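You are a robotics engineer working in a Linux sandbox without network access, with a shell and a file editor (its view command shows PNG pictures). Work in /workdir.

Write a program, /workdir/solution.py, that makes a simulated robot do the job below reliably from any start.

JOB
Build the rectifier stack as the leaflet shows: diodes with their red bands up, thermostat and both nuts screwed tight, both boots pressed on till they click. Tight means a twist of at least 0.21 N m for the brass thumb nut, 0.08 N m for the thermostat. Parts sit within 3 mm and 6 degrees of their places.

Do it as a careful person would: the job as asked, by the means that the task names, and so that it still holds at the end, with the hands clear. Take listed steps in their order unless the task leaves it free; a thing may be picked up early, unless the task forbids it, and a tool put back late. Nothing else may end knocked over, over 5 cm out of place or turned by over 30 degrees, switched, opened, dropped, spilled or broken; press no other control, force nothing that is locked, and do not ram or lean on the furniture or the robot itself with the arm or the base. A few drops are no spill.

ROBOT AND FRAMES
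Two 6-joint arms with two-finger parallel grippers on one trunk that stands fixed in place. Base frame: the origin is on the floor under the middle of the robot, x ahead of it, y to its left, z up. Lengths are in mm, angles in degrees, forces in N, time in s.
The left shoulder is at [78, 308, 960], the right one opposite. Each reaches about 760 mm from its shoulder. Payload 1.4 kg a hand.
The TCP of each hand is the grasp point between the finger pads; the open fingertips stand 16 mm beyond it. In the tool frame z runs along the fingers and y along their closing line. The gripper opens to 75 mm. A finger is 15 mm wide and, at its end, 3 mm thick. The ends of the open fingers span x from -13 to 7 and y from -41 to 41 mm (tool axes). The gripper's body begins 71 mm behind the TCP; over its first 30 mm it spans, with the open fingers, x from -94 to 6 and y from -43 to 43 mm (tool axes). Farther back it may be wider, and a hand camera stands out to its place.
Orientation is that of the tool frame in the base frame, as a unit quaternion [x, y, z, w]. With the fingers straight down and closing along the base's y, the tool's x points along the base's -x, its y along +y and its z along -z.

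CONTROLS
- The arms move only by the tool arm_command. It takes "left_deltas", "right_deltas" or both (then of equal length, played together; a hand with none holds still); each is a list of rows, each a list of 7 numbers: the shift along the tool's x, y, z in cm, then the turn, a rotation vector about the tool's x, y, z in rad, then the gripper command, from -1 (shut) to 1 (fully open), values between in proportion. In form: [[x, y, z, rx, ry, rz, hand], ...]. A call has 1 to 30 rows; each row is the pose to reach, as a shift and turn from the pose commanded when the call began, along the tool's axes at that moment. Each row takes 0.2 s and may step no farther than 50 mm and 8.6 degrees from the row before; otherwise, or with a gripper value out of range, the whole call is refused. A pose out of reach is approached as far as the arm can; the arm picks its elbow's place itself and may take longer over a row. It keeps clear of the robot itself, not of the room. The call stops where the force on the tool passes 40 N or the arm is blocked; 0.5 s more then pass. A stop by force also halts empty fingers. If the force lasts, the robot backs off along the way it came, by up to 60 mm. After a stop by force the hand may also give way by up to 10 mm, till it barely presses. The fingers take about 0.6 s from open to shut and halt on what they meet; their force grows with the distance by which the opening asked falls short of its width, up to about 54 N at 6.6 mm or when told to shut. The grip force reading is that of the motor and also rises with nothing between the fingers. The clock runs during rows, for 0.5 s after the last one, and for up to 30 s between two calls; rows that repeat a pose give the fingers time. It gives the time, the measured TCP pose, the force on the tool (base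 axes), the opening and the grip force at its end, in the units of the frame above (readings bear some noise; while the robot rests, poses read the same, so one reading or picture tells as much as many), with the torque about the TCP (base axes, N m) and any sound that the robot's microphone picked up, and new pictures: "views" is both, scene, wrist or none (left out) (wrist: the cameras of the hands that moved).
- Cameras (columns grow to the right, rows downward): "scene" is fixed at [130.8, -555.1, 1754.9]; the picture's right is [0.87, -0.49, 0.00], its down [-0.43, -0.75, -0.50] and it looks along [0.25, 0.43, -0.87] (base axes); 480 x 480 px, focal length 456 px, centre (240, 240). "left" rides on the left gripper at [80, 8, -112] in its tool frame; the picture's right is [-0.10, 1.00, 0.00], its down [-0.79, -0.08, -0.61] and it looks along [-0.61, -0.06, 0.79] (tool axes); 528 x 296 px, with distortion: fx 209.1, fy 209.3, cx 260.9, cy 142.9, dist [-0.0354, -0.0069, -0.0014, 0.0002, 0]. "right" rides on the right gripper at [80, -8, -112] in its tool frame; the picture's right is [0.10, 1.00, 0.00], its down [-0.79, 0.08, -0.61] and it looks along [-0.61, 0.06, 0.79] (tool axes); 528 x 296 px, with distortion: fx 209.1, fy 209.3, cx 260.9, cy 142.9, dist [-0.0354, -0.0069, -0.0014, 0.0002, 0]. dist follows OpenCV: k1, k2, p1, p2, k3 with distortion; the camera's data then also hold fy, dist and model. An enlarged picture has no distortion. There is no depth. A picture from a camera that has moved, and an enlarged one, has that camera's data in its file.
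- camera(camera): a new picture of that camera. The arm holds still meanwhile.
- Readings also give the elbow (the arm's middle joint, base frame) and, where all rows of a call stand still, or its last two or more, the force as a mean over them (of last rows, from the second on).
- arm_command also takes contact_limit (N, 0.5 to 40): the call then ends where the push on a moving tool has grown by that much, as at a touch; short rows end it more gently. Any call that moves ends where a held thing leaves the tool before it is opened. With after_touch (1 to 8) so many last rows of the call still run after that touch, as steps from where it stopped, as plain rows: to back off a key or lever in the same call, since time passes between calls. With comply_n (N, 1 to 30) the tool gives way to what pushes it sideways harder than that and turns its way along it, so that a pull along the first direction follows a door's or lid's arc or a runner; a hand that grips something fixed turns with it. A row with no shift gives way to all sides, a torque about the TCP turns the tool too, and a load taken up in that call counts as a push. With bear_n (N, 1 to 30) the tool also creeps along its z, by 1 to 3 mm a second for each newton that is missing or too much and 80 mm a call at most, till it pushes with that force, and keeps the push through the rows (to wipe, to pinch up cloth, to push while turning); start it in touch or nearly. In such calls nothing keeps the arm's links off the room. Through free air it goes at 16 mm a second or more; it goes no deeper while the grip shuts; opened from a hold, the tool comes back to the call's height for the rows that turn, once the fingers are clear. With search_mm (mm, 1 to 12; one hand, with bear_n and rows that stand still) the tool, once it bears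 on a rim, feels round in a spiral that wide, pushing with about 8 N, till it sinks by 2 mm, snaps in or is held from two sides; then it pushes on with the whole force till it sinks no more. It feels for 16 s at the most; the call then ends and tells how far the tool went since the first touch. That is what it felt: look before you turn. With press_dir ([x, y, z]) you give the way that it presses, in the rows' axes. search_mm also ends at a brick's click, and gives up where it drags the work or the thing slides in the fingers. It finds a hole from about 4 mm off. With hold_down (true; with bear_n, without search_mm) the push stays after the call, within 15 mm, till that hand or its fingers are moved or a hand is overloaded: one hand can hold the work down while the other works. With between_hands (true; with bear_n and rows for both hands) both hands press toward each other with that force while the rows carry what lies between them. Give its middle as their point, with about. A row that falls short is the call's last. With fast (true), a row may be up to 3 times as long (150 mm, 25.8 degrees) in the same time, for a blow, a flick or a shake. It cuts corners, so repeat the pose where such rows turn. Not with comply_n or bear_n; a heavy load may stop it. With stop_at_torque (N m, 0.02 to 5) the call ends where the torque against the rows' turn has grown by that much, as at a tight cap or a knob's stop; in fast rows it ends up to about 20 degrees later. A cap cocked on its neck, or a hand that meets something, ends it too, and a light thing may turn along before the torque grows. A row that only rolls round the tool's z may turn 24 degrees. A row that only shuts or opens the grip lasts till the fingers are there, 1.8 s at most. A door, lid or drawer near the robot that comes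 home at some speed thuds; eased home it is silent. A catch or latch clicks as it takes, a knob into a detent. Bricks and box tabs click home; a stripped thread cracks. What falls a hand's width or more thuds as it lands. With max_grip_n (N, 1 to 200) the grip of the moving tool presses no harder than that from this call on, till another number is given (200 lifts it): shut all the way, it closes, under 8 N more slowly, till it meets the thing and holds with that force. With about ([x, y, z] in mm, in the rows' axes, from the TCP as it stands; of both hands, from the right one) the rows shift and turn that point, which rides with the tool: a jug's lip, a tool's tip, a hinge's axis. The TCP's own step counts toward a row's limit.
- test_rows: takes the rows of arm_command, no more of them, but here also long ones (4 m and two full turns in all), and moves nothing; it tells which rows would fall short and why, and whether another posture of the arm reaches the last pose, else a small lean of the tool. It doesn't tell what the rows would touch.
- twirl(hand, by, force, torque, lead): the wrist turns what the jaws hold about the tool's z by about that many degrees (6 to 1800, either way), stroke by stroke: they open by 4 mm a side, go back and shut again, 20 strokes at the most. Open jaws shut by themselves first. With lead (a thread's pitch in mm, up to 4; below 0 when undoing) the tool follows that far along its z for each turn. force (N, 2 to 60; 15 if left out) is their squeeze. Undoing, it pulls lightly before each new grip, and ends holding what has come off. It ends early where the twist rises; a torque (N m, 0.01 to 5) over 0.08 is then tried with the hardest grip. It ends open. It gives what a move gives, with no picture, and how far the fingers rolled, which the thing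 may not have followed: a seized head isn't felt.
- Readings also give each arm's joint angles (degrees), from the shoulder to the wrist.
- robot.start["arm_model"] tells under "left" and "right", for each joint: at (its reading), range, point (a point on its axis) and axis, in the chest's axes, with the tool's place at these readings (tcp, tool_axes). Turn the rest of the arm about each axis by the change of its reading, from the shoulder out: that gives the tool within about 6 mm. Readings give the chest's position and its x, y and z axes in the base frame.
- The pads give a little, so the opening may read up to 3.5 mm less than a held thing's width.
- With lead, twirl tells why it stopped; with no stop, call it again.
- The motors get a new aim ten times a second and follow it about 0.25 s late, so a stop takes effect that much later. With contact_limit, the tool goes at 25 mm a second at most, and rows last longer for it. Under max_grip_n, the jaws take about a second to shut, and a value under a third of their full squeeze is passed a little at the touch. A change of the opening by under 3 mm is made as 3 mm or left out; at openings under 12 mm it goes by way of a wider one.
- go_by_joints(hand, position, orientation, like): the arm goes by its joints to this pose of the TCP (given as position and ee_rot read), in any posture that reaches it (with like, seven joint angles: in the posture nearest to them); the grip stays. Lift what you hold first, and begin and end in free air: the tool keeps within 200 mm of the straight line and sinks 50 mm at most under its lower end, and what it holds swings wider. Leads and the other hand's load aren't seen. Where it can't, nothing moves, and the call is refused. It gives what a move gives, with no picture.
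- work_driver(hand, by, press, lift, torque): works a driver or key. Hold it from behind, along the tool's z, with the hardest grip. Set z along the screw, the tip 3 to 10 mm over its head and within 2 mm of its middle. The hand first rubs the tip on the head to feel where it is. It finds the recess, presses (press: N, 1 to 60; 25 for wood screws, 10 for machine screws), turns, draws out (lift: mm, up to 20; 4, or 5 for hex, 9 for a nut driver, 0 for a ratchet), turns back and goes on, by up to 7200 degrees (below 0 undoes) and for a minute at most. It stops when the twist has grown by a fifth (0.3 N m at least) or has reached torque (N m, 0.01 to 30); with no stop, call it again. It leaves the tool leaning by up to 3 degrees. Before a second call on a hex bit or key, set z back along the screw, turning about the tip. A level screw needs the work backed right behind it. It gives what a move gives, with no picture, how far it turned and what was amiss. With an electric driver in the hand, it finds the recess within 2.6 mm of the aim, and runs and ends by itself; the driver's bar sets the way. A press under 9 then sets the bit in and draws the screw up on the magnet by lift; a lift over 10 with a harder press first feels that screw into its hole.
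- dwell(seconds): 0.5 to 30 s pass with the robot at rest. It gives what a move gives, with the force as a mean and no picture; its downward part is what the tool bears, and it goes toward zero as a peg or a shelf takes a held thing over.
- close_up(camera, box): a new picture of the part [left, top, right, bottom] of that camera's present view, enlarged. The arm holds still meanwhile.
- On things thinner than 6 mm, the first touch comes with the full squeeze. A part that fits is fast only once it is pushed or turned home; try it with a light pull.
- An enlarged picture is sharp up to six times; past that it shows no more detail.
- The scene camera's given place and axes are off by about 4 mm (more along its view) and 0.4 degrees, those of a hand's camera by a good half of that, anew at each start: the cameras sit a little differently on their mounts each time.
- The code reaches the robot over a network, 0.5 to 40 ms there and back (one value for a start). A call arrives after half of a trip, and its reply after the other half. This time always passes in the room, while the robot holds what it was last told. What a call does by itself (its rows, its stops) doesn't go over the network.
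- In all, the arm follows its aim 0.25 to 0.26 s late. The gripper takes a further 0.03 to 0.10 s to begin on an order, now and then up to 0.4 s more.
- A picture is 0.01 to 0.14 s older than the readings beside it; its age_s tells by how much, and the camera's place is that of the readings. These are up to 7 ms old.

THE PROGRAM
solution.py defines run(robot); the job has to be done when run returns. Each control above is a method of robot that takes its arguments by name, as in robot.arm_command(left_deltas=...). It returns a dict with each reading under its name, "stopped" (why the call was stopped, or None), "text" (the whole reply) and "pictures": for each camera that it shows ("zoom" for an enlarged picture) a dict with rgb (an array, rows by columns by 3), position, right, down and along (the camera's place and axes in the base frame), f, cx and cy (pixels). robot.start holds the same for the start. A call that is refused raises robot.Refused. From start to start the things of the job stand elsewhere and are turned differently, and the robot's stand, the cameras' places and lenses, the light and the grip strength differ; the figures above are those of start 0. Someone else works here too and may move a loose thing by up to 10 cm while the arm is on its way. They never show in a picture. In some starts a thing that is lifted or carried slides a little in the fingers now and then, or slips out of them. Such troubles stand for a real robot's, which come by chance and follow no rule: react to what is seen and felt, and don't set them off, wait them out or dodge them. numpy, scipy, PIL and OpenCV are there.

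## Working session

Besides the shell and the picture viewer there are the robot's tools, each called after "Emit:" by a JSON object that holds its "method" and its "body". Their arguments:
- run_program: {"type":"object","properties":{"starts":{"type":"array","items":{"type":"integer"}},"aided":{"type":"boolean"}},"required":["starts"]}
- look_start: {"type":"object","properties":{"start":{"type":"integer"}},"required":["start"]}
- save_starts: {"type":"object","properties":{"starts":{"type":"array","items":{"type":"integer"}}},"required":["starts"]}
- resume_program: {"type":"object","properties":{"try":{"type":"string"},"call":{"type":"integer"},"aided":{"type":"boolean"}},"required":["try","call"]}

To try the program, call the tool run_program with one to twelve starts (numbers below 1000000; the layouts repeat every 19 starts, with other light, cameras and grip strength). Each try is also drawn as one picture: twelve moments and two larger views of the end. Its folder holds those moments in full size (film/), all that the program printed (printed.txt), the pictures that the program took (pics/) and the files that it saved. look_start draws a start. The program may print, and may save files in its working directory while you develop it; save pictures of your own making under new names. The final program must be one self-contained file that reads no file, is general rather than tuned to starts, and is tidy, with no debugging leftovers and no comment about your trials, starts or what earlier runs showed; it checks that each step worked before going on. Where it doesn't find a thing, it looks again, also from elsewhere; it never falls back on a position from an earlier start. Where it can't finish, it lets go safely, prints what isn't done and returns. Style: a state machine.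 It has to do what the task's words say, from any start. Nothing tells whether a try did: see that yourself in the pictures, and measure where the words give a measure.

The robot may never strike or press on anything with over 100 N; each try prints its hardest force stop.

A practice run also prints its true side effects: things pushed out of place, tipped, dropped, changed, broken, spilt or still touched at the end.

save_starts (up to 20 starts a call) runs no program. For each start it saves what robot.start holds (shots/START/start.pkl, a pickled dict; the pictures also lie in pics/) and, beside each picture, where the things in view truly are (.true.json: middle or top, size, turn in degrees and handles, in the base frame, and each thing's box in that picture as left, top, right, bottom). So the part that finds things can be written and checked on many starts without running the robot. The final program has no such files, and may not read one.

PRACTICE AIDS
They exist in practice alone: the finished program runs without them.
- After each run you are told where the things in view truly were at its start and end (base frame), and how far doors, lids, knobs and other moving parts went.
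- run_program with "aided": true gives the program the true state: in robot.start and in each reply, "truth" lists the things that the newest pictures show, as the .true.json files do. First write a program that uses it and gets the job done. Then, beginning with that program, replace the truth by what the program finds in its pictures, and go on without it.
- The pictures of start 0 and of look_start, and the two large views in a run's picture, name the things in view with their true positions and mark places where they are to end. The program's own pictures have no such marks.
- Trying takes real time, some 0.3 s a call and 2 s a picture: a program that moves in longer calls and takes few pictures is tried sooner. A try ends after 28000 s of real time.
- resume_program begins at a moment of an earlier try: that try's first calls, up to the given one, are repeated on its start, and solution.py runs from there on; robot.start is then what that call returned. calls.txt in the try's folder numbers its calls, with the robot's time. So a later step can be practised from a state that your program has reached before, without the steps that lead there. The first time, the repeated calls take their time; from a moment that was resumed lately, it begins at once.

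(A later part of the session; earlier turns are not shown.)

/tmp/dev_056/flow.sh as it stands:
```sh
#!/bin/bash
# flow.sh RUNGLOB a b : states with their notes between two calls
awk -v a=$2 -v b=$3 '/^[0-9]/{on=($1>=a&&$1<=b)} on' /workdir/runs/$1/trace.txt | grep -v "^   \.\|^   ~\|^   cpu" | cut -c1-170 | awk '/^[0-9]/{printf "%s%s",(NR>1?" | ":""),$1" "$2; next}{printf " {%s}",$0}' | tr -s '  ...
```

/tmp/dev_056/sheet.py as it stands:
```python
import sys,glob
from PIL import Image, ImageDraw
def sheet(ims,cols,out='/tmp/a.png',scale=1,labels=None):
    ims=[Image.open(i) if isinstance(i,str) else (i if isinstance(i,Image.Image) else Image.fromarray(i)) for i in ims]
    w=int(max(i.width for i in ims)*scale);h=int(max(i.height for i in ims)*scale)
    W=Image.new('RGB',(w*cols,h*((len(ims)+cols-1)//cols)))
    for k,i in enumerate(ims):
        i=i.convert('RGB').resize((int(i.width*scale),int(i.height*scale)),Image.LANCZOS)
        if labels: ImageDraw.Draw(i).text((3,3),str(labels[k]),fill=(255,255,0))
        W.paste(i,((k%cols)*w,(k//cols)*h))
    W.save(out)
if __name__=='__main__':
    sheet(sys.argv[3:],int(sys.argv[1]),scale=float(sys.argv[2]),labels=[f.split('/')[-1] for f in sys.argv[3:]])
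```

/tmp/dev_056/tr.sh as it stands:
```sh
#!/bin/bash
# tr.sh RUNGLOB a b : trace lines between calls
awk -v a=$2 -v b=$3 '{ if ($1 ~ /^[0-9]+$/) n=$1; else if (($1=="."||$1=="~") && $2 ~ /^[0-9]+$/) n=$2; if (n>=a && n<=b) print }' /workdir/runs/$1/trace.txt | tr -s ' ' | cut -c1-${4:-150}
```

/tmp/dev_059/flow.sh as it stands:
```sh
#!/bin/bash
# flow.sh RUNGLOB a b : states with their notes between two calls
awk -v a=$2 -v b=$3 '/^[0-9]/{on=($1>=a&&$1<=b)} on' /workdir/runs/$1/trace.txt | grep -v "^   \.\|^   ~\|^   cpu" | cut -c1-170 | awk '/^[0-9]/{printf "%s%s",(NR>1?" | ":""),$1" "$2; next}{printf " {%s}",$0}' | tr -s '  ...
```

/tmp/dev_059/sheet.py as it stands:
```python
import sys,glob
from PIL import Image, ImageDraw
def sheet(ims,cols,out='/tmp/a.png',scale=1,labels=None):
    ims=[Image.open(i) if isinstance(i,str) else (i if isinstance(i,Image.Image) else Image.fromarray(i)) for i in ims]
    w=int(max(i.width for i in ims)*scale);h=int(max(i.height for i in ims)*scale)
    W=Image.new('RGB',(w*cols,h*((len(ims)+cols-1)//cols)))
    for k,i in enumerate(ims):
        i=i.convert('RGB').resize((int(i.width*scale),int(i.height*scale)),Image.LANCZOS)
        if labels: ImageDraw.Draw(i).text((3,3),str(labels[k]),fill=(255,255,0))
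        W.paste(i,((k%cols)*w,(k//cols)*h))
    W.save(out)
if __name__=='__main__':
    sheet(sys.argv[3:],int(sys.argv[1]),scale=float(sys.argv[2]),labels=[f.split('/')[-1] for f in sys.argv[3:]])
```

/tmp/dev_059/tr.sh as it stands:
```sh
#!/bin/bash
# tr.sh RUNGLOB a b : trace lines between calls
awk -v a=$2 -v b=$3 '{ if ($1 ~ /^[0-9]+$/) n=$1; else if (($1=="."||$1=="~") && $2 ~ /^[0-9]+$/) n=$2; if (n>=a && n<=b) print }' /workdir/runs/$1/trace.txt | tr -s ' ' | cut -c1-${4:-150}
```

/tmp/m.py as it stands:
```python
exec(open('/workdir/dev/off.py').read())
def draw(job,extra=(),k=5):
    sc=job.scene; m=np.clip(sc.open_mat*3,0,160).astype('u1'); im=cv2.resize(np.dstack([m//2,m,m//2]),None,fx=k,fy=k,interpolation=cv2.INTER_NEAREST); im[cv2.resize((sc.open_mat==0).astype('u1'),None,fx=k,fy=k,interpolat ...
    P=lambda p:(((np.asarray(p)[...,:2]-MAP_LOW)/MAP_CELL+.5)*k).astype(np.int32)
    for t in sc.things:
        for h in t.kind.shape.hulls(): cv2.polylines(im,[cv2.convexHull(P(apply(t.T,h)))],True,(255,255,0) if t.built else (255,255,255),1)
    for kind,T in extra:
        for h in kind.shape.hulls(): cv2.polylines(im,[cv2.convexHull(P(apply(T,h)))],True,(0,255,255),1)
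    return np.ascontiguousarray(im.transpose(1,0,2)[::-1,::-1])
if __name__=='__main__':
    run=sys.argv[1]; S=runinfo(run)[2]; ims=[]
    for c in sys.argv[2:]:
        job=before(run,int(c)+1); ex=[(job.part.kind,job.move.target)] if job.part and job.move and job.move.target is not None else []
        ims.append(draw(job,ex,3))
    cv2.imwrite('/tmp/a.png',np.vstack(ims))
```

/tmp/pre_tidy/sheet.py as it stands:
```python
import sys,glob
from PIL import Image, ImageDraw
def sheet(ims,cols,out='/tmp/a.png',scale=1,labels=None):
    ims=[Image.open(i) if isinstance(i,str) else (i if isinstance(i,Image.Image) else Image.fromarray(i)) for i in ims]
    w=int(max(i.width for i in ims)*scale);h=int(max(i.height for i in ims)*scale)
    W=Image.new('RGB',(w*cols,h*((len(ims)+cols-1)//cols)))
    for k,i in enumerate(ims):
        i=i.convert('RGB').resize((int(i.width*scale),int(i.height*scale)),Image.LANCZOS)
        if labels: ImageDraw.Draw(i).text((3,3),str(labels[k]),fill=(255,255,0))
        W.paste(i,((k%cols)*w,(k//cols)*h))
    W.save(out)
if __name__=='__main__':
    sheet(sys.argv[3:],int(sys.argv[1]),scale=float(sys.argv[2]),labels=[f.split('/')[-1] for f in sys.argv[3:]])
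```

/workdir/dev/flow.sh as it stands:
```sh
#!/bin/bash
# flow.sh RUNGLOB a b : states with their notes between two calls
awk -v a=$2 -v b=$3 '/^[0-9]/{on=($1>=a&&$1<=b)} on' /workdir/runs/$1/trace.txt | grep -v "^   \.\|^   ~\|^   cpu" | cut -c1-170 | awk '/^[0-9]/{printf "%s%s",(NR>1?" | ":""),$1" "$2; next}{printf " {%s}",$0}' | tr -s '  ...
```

View /tmp/rests.png

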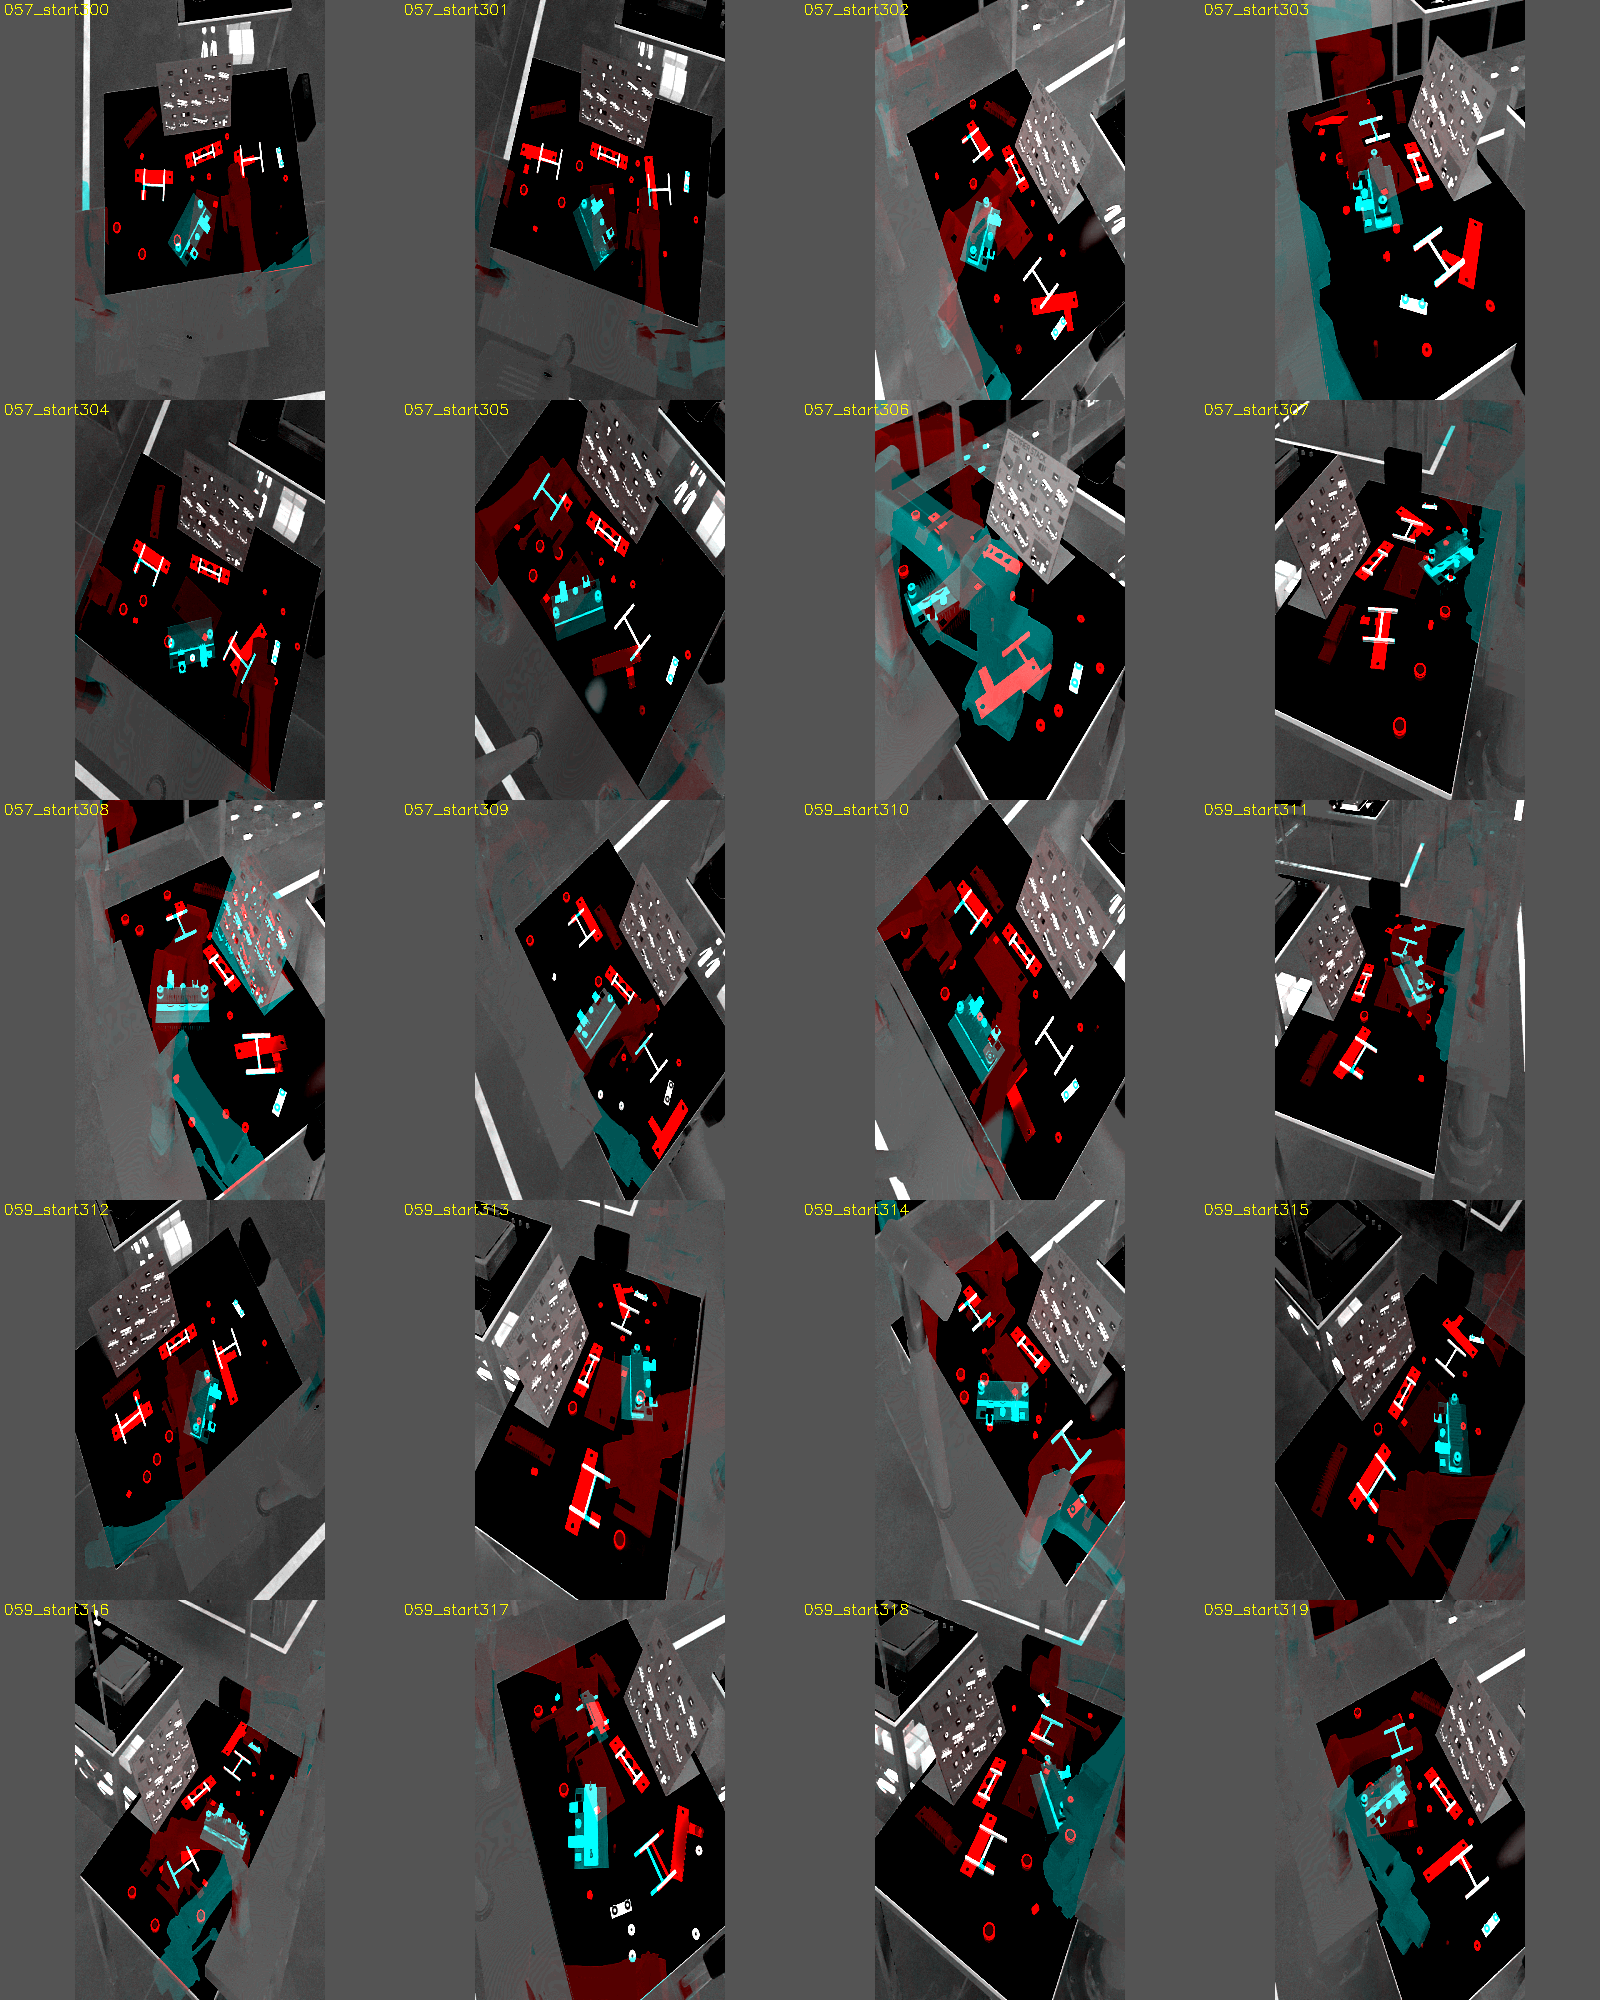

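View /tmp/a.png

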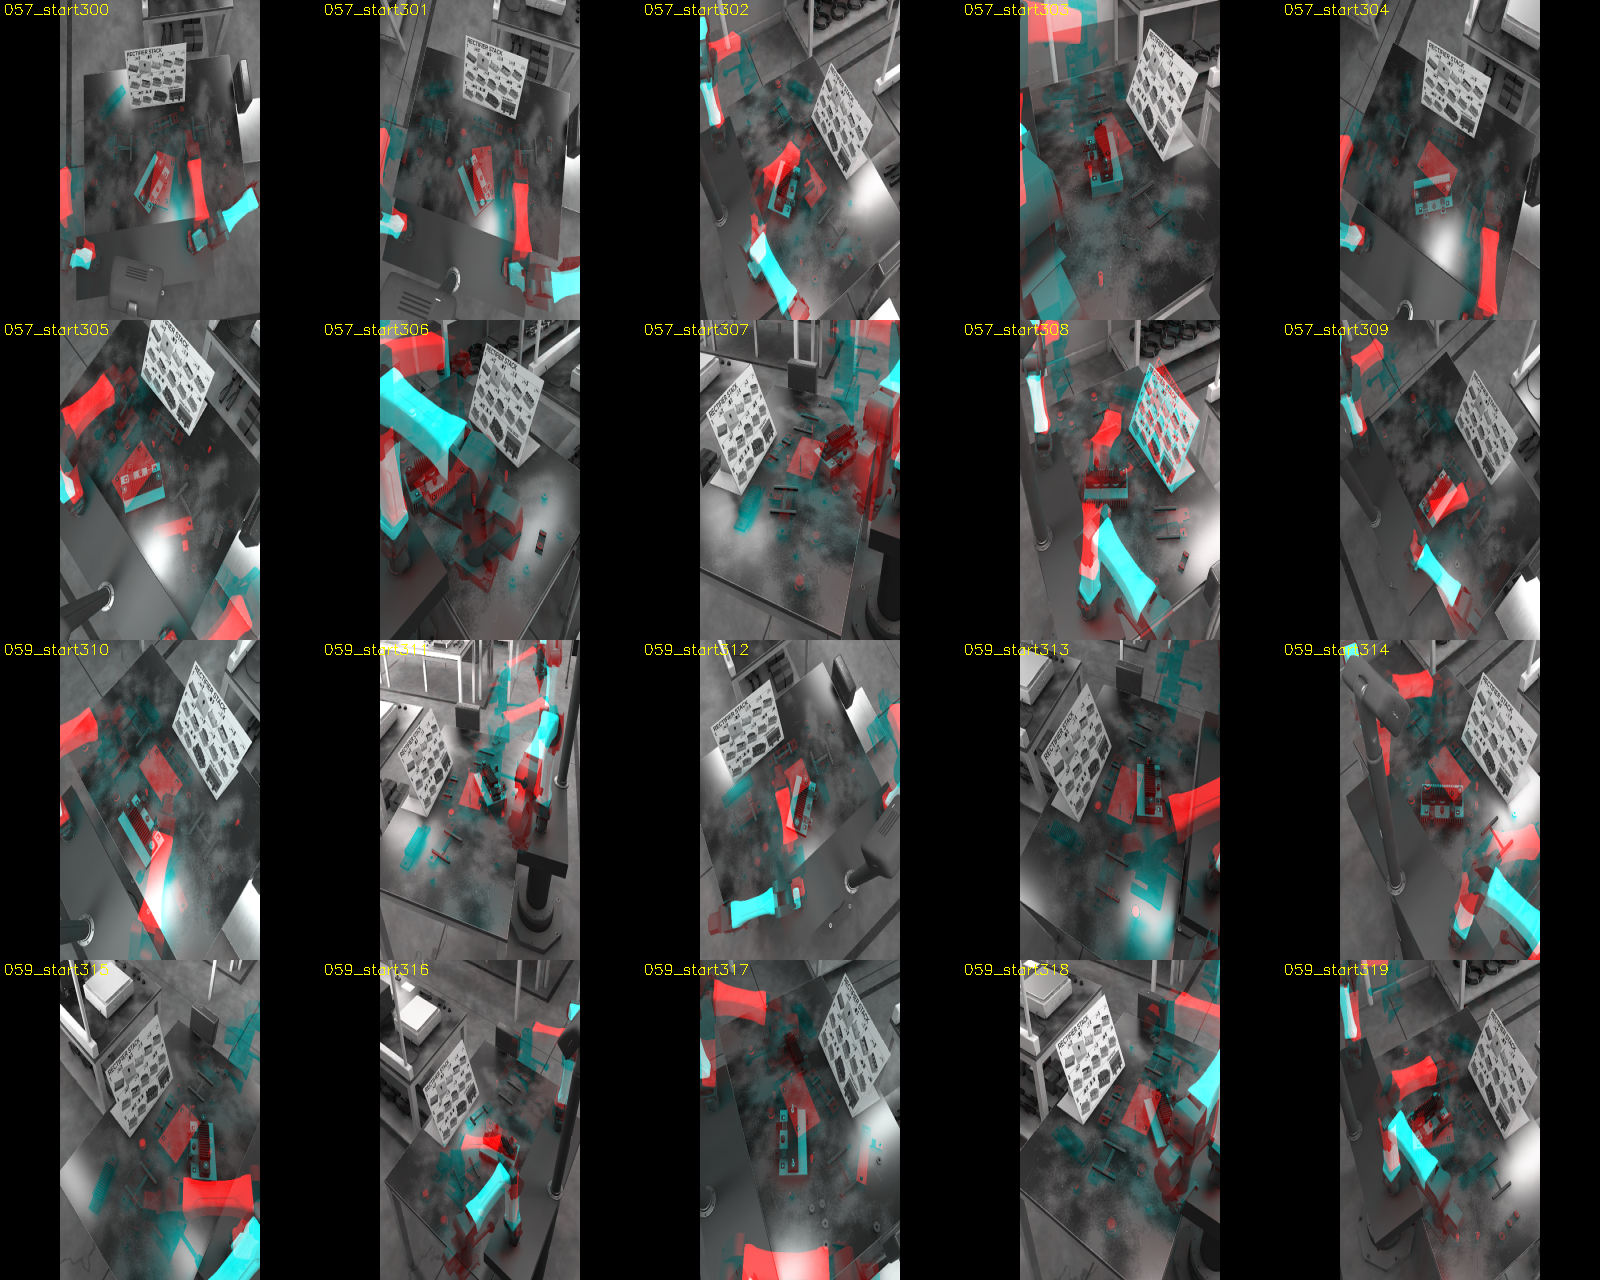

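```bash
cd /workdir/dev; ls ../runs/057_start308/film; python3 sheet.py 4 0.8 $(ls ../runs/057_start308/film/* | head -12); ./flow.sh '057*308' 0 700 | fold -w 220 | head -50
```

```text
00_0s.png
01_40s.png
02_94s.png
03_144s.png
04_269s.png
05_381s.png
06_594s.png
07_824s.png
08_1015s.png
09_1189s.png
10_1473s.png
11_1692s.png
0 FIND_BASE | 42 CALIBRATE | 96 SURVEY {found lowerh[404,215]0.00 locato[584,210]0.77 upperb[583,-132]0.75 lowerb[531,492]0.61 upperh[744,583]0.53 washer[528,-323]0.76 nut[339,-246]0.83 collar[388,-309]0.83 } | 96 SITE_B
ASE {base [404 215 730] 113.2 [1 [-120.0 -125.0 0.00]]} | 96 TOW | 107 SITE_BASE {base [337 134 730] 153.0 None} | 107 CHOOSE_PART | 107 PLAN {move relay left lean -17 w 22 cost 16.1 from [223 -58 743] r 392 lying to [31
7 393 741]} | 107 INSPECT | 109 PLAN {move relay left lean -19 w 22 cost 15.7 from [224 -56 740] r 392 lying to [330 490 741]} | 109 INSPECT | 110 GRASP | 115 CARRY | 116 SET_DOWN | 124 PLAN {move build left lean 49 w 22
 cost 8.6 from [328 490 740] r 323 lying to [361 182 775]} | 124 INSPECT | 126 GRASP | 131 CARRY | 133 ALIGN | 135 INSERT | 141 LOWER | 144 VERIFY {CHECK 0.85 160 [-0.03 0.10 3.1] -0.58 0.29 } | 146 SCREW | 173 VERIFY {C
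HECK 0.75 175 [-0.28 -0.24 -0.12] -0.42 0.05 } | 175 CHOOSE_PART | 175 PLAN {move build left lean 10 w 14 cost 0.12 from [301 25 730] r 365 to [424 91 775]} | 175 INSPECT | 177 GRASP | 181 CARRY | 183 ALIGN | 185 INSERT 
| 187 LOWER | 196 VERIFY {CHECK 0.69 130 [0.68 -0.11 2.1] 1.0 0.40 } | 198 CHOOSE_PART | 198 PLAN {move build left lean -5 w 14 cost 2.6 from [174 49 730] r 275 to [251 179 775]} | 198 INSPECT | 201 GRASP | 205 CARRY | 2
07 ALIGN | 209 INSERT | 211 LOWER | 220 VERIFY {CHECK 0.88 95 [-0.53 -0.29 0.71] -0.13 0.04 } | 222 CHOOSE_PART | 222 PLAN {move build left lean 10 w 50 cost 3.8 from [531 492 742] r 508 to [337 136 775]} | 222 INSPECT |
 225 GRASP | 229 CARRY | 231 ALIGN | 233 INSERT | 237 ALIGN | 239 INSERT | 243 LOWER | 249 VERIFY {CHECK 0.88 183 [-0.17 -0.36 0.53] 0.21 0.36 } | 251 CHOOSE_PART | 251 PLAN {move build left lean 0 w 54 cost 2.0 from [58
4 210 741] r 531 to [338 135 779]} | 251 INSPECT | 254 GRASP | 258 CARRY | 260 ALIGN | 262 INSERT | 266 ALIGN | 268 INSERT | 273 ALIGN | 275 INSERT | 279 LOWER | 284 VERIFY {CHECK 0.84 184 [0.10 0.86 0.48] -0.16 0.04 } |
 286 CHOOSE_PART | 286 PLAN {move build left lean 10 w 42 cost 0.00 from [290 563 729] r 349 to [337 135 779]} | 286 INSPECT | 288 GRASP | 292 CARRY | 294 ALIGN | 296 INSERT | 298 LOWER | 301 VERIFY {CHECK 0.74 147 [0.70
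 1.2 0.18] -0.54 0.39 } | 303 CHOOSE_PART | 303 PLAN {move build left lean 10 w 42 cost 0.01 from [243 653 729] r 397 to [385 111 779]} | 303 INSPECT | 305 GRASP | 309 CARRY | 312 ALIGN | 314 INSERT | 316 LOWER | 319 VER
IFY {CHECK 0.72 145 [1.3 1.4 0.21] -0.64 0.67 } | 321 CHOOSE_PART | 321 PLAN {move build left lean 25 w 42 cost 1.2 from [500 675 729] r 578 to [290 159 779]} | 321 INSPECT | 324 SEARCH {at [494 612 729] 0.62} | 331 PLAN
 {move build left lean 15 w 42 cost 0.36 from [494 612 729] r 534 to [290 159 779]} | 331 INSPECT | 334 GRASP | 338 CARRY | 341 ALIGN | 343 INSERT | 345 LOWER | 348 VERIFY {CHECK 0.74 145 [1.3 1.4 0.52] -0.57 0.91 } | 35
0 CHOOSE_PART | 350 PLAN {move relay right lean 22 w 50 cost 11.3 from [583 -132 734] r 549 to [280 -85 730]} | 350 INSPECT | 355 GRASP | 359 PLAN {move relay right lean 17 w 50 cost 13.5 from [585 -132 734] r 550 to [28
0 -85 730]} | 359 INSPECT | 362 GRASP | 366 CARRY | 367 SET_DOWN | 374 PLAN {move build left lean 10 w 50 cost 3.1 from [278 -86 731] r 443 to [337 134 799]} | 374 INSPECT | 379 GRASP | 384 CARRY | 386 ALIGN | 388 INSERT
 | 392 ALIGN | 394 INSERT | 398 LOWER | 401 VERIFY {CHECK 0.89 165 [0.53 -0.06 0.64] 0.56 0.15 } | 403 CHOOSE_PART | 403 PLAN {move rake left lean 50 w 0 cost -4.6 from [744 583 731] r 739 to [644 583 731]} | 403 INSPECT
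 | 407 RAKE | 413 SEARCH {at [733 577 730] 0.69} | 420 PLAN {move drag left lean 52 w 8.2 cost 39.4 from [733 577 730] r 727 to [683 490 730]} | 420 INSPECT | 423 GRASP | 426 DRAG | 429 SEARCH {at [687 500 731] 0.62} | 4
36 PLAN {move relay left lean 47 w 57 cost 12.2 from [687 500 731] r 658 to [355 540 730]} | 436 INSPECT | 439 GRASP | 443 CARRY | 444 SET_DOWN | 452 PLAN {move build left lean 10 w 54 cost 0.05 from [353 535 731] r 375 
to [337 134 803]} | 452 INSPECT | 454 GRASP | 458 CARRY | 460 ALIGN | 462 INSERT | 466 ALIGN | 468 INSERT | 472 LOWER | 475 VERIFY {CHECK 0.80 612 [-1.4 -1.2 -0.10] -0.15 0.22 } | 477 CHOOSE_PART | 477 PLAN {move build l
eft lean 19 w 28 cost 0.48 from [527 28 730] r 540 to [423 92 813]} | 477 INSPECT | 480 GRASP | 485 CARRY | 487 ALIGN | 489 INSERT | 492 LOWER | 497 VERIFY {CHECK 0.88 72 [0.41 0.37 0.39] 0.10 0.23 } | 499 CHOOSE_PART | 
499 PLAN {move build right lean 19 w 28 cost 0.69 from [388 -309 730] r 328 to [251 178 813]} | 499 INSPECT | 503 GRASP | 508 CARRY | 512 ALIGN | 514 INSERT | 517 LOWER | 521 VERIFY {CHECK 0.93 70 [-0.05 -0.40 0.19] -0.0
3 0.27 } | 523 CHOOSE_PART | 523 PLAN {move build right lean 19 w 24 cost 0.71 from [573 -296 742] r 513 to [424 92 821]} | 523 INSPECT | 527 GRASP | 532 CARRY | 536 ALIGN | 538 INSERT | 541 LOWER | 545 VERIFY {CHECK 0.7
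5 65 [0.51 -0.16 -1.2] -0.20 0.44 } | 547 CHOOSE_PART | 547 PLAN {move build right lean 15 w 24 cost 0.60 from [528 -323 742] r 468 to [251 179 821]} | 547 INSPECT | 549 GRASP | 554 CARRY | 558 ALIGN | 560 INSERT | 563 L
OWER | 567 VERIFY {CHECK 0.74 78 [-0.01 0.77 -0.43] -0.32 0.53 } | 569 CHOOSE_PART | 569 PLAN {move build right lean 20 w 28.8 cost 0.96 from [339 -246 730] r 284 to [423 92 824]} | 569 INSPECT | 572 GRASP | 576 CARRY | 
579 ALIGN | 581 INSERT | 583 LOWER | 586 VERIFY {CHECK 0.61 142 [0.08 0.16 6.2] -1.4 0.28 } | 588 SCREW | 624 VERIFY {CHECK 0.63 120 [0.46 -0.58 2.0] 0.99 0.31 } | 626 CHOOSE_PART | 626 PLAN {move build left lean -15 w 2
8.8 cost 3.5 from [212 -206 730] r 527 to [251 177 824]} | 626 INSPECT | 628 GRASP | 632 CARRY | 634 ALIGN | 637 ALIGN | 639 INSERT | 641 LOWER | 644 VERIFY {CHECK 0.58 134 [-0.22 -0.53 5.8] -3.3 1.0 } | 646 SCREW | 692 
VERIFY {CHECK 0.64 111 [-0.01 -0.07 -0.52] -0.78 0.57 } | 694 CHOOSE_PART | 694 SCREW
```

View /tmp/a.png

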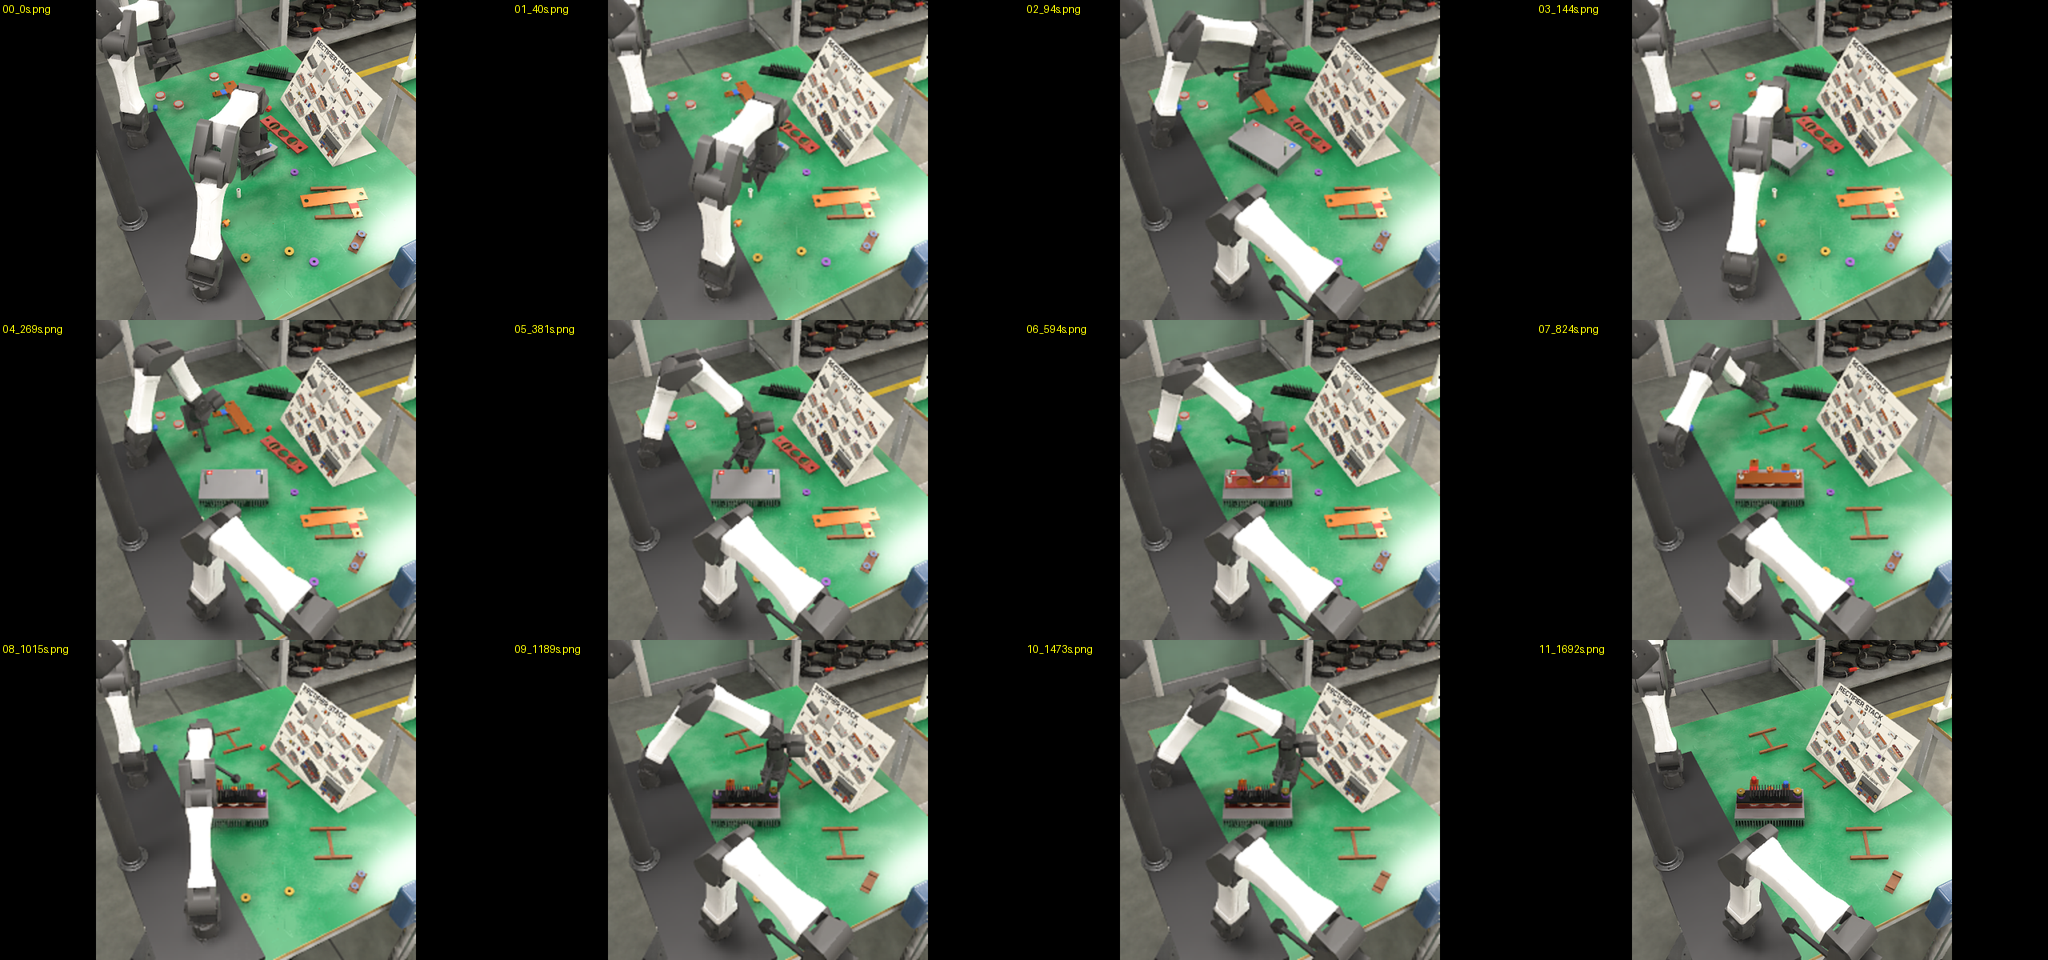

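```bash
cd /workdir/dev; ./tr.sh '057*308' 403 452 200 | tac | awk '!/~/ || !s[$2 $3]++' | tac; ls ../runs/057_start308/o04[0-5]*; python3 /tmp/m.py 057_start308 420; cp /tmp/a.png /tmp/map.png;  python3 sheet.py 3 0.6 ../runs/057_start308/o04[0-4]*.jpg
```

```text
 ~ 403 look_at_base 0.84/0.84 n110 d [0.62 -0.85 0.03] r [-0.23 -0.15 -0.04]
 ~ 403 look_at_seat 0.89/0.90 n165 d [-0.47 0.34 0.30] r [0.08 0.13 0.11]
 CHECK 0.89 165 [0.53 -0.06 0.64] 0.56 0.15 
403 CHOOSE_PART 
403 PLAN upper heat sink
 move rake left lean 50 w 0 cost -4.6 from [744 583 731] r 739 to [644 583 731]
403 INSPECT upper heat sink
 ~ 407 look_at 0.84/0.86 n288 d [-2.5 -3.3 -1.9] r [0.16 0.58 0.71]
407 RAKE upper heat sink
 . 408 l rake z 751.9 lag [-0.23 -0.13 1.3] [0.10 0.00 -0.30] F [-8 -4 3] tq -0.01 gap 0.00 
 . 409 l rake z 748.2 lag [10.9 8.2 15.4] [1.7 -3.6 0.70] F [-4 -2 5] tq 0.05 gap 0.00 
 . 410 l rake z 743.7 lag [11.6 2.4 10.7] [1.1 -3.0 -0.30] F [6 3 0] tq -0.03 gap 0.00 
 . 411 l rake z 750.8 lag [-0.38 0.19 0.21] [-0.30 0.10 -0.10] F [0 1 0] tq -0.02 gap 0.00 
 . 412 l grip z 750.8 lag [-0.48 0.19 0.21] [-0.30 0.10 -0.10] F [1 0 0] tq -0.02 gap 0.00 
 . 413 l rise z 787.7 lag [-0.32 -0.83 -0.97] [-0.10 0.10 -0.20] F [-1 0 -2] tq -0.04 gap 0.00 
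413 SEARCH upper heat sink
 at [733 577 730] 0.69
420 PLAN upper heat sink
 move drag left lean 52 w 8.2 cost 39.4 from [733 577 730] r 727 to [683 490 730]
420 INSPECT upper heat sink
 ~ 423 look_at 0.71/0.72 n663 d [-0.79 1.7 -1.8] r [-0.28 0.56 0.24]
423 GRASP upper heat sink
 . 424 l grasp z 754.2 lag [0.15 0.33 1.1] [-0.10 -0.20 0.10] F [-4 -2 1] tq -0.01 gap 18.0 
 . 425 l grasp z 749.6 lag [1.0 0.19 1.7] [0.10 -0.40 0.10] F [1 1 2] tq 0.01 gap 18.0 
 . 426 l grip z 751.5 lag [2.2 1.5 3.6] [0.50 -0.40 0.20] F [-6 -2 3] tq 0.01 gap 7.6 
426 DRAG upper heat sink
 . 427 l drag z 753.1 lag [-0.01 3.6 1.1] [0.50 -0.60 1.3] F [4 2 0] tq 0.19 gap 7.8 
 . 428 l grip z 752.1 lag [-0.81 3.6 0.09] [0.60 -0.70 1.4] F [2 0 -1] tq 0.06 gap 17.8 
 . 429 l rise z 787.1 lag [-1.4 -0.14 -2.9] [-0.10 0.40 0.10] F [1 0 -1] tq 0.00 gap 17.8 
429 SEARCH upper heat sink
 at [687 500 731] 0.62
436 PLAN upper heat sink
 move relay left lean 47 w 57 cost 12.2 from [687 500 731] r 658 to [355 540 730]
436 INSPECT upper heat sink
 ~ 439 look_at 0.77/0.78 n521 d [0.05 -2.2 -1.2] r [-0.63 0.03 -0.60]
439 GRASP upper heat sink
 . 440 l grasp z 766.2 lag [0.99 0.95 1.2] [0.20 0.10 0.20] F [-9 -3 2] tq 0.04 gap 70.4 
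 . 441 l grasp z 761.2 lag [1.1 0.46 1.0] [0.00 0.20 0.00] F [-4 -1 0] tq -0.02 gap 70.4 
 . 442 l grip z 765.5 lag [3.8 -0.44 5.3] [-0.70 -0.90 0.10] F [-1 0 4] tq -0.03 gap 56.8 
 . 443 l rise z 776.4 lag [-11.9 -4.6 -13.8] [-1.5 3.3 0.70] F [-8 -4 -5] tq -0.05 gap 54.8 
443 CARRY upper heat sink
 ~ 444 look_in_hand 0.43/0.44 n371 d [-1.4 -0.51 4.2] r [-1.2 0.78 0.29]
444 SET_DOWN upper heat sink
 ~ 447 look_in_hand 0.41/0.45 n376 d [2.3 -0.49 1.0] r [1.3 3.3 2.1]
 . 448 l set_down z 775.3 lag [-2.9 -5.0 -5.5] [-2.1 0.60 -1.0] F [-2 0 -1] tq -0.08 gap 54.2 
 . 449 l set_down z 774.1 lag [-2.1 -2.2 -0.58] [-0.80 1.0 -0.80] F [-3 -3 6] tq -0.15 gap 54.0 
 . 450 l grip z 774.5 lag [-1.9 -2.6 -0.18] [-0.90 1.0 -0.80] F [0 0 0] tq -0.01 gap 71.0 
 . 451 l rise z 810.7 lag [-0.45 -0.56 -2.0] [-0.30 0.10 -0.00] F [0 0 -1] tq -0.02 gap 71.0 
 ~ 452 look_at 0.79/0.81 n467 d [-2.1 -5.3 0.93] r [0.30 0.17 1.7]
452 PLAN upper heat sink
 move build left lean 10 w 54 cost 0.05 from [353 535 731] r 375 to [337 134 803]
452 INSPECT upper heat sink
../runs/057_start308/o0403_look_at_base.jpg
../runs/057_start308/o0403_look_at_seat.jpg
../runs/057_start308/o0407_look_at.jpg
../runs/057_start308/o0423_look_at.jpg
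../runs/057_start308/o0439_look_at.jpg
../runs/057_start308/o0444_look_in_hand.jpg
../runs/057_start308/o0447_look_in_hand.jpg
../runs/057_start308/o0452_look_at.jpg
../runs/057_start308/o0454_look_at.jpg
../runs/057_start308/o0459_look_in_hand.jpg
```

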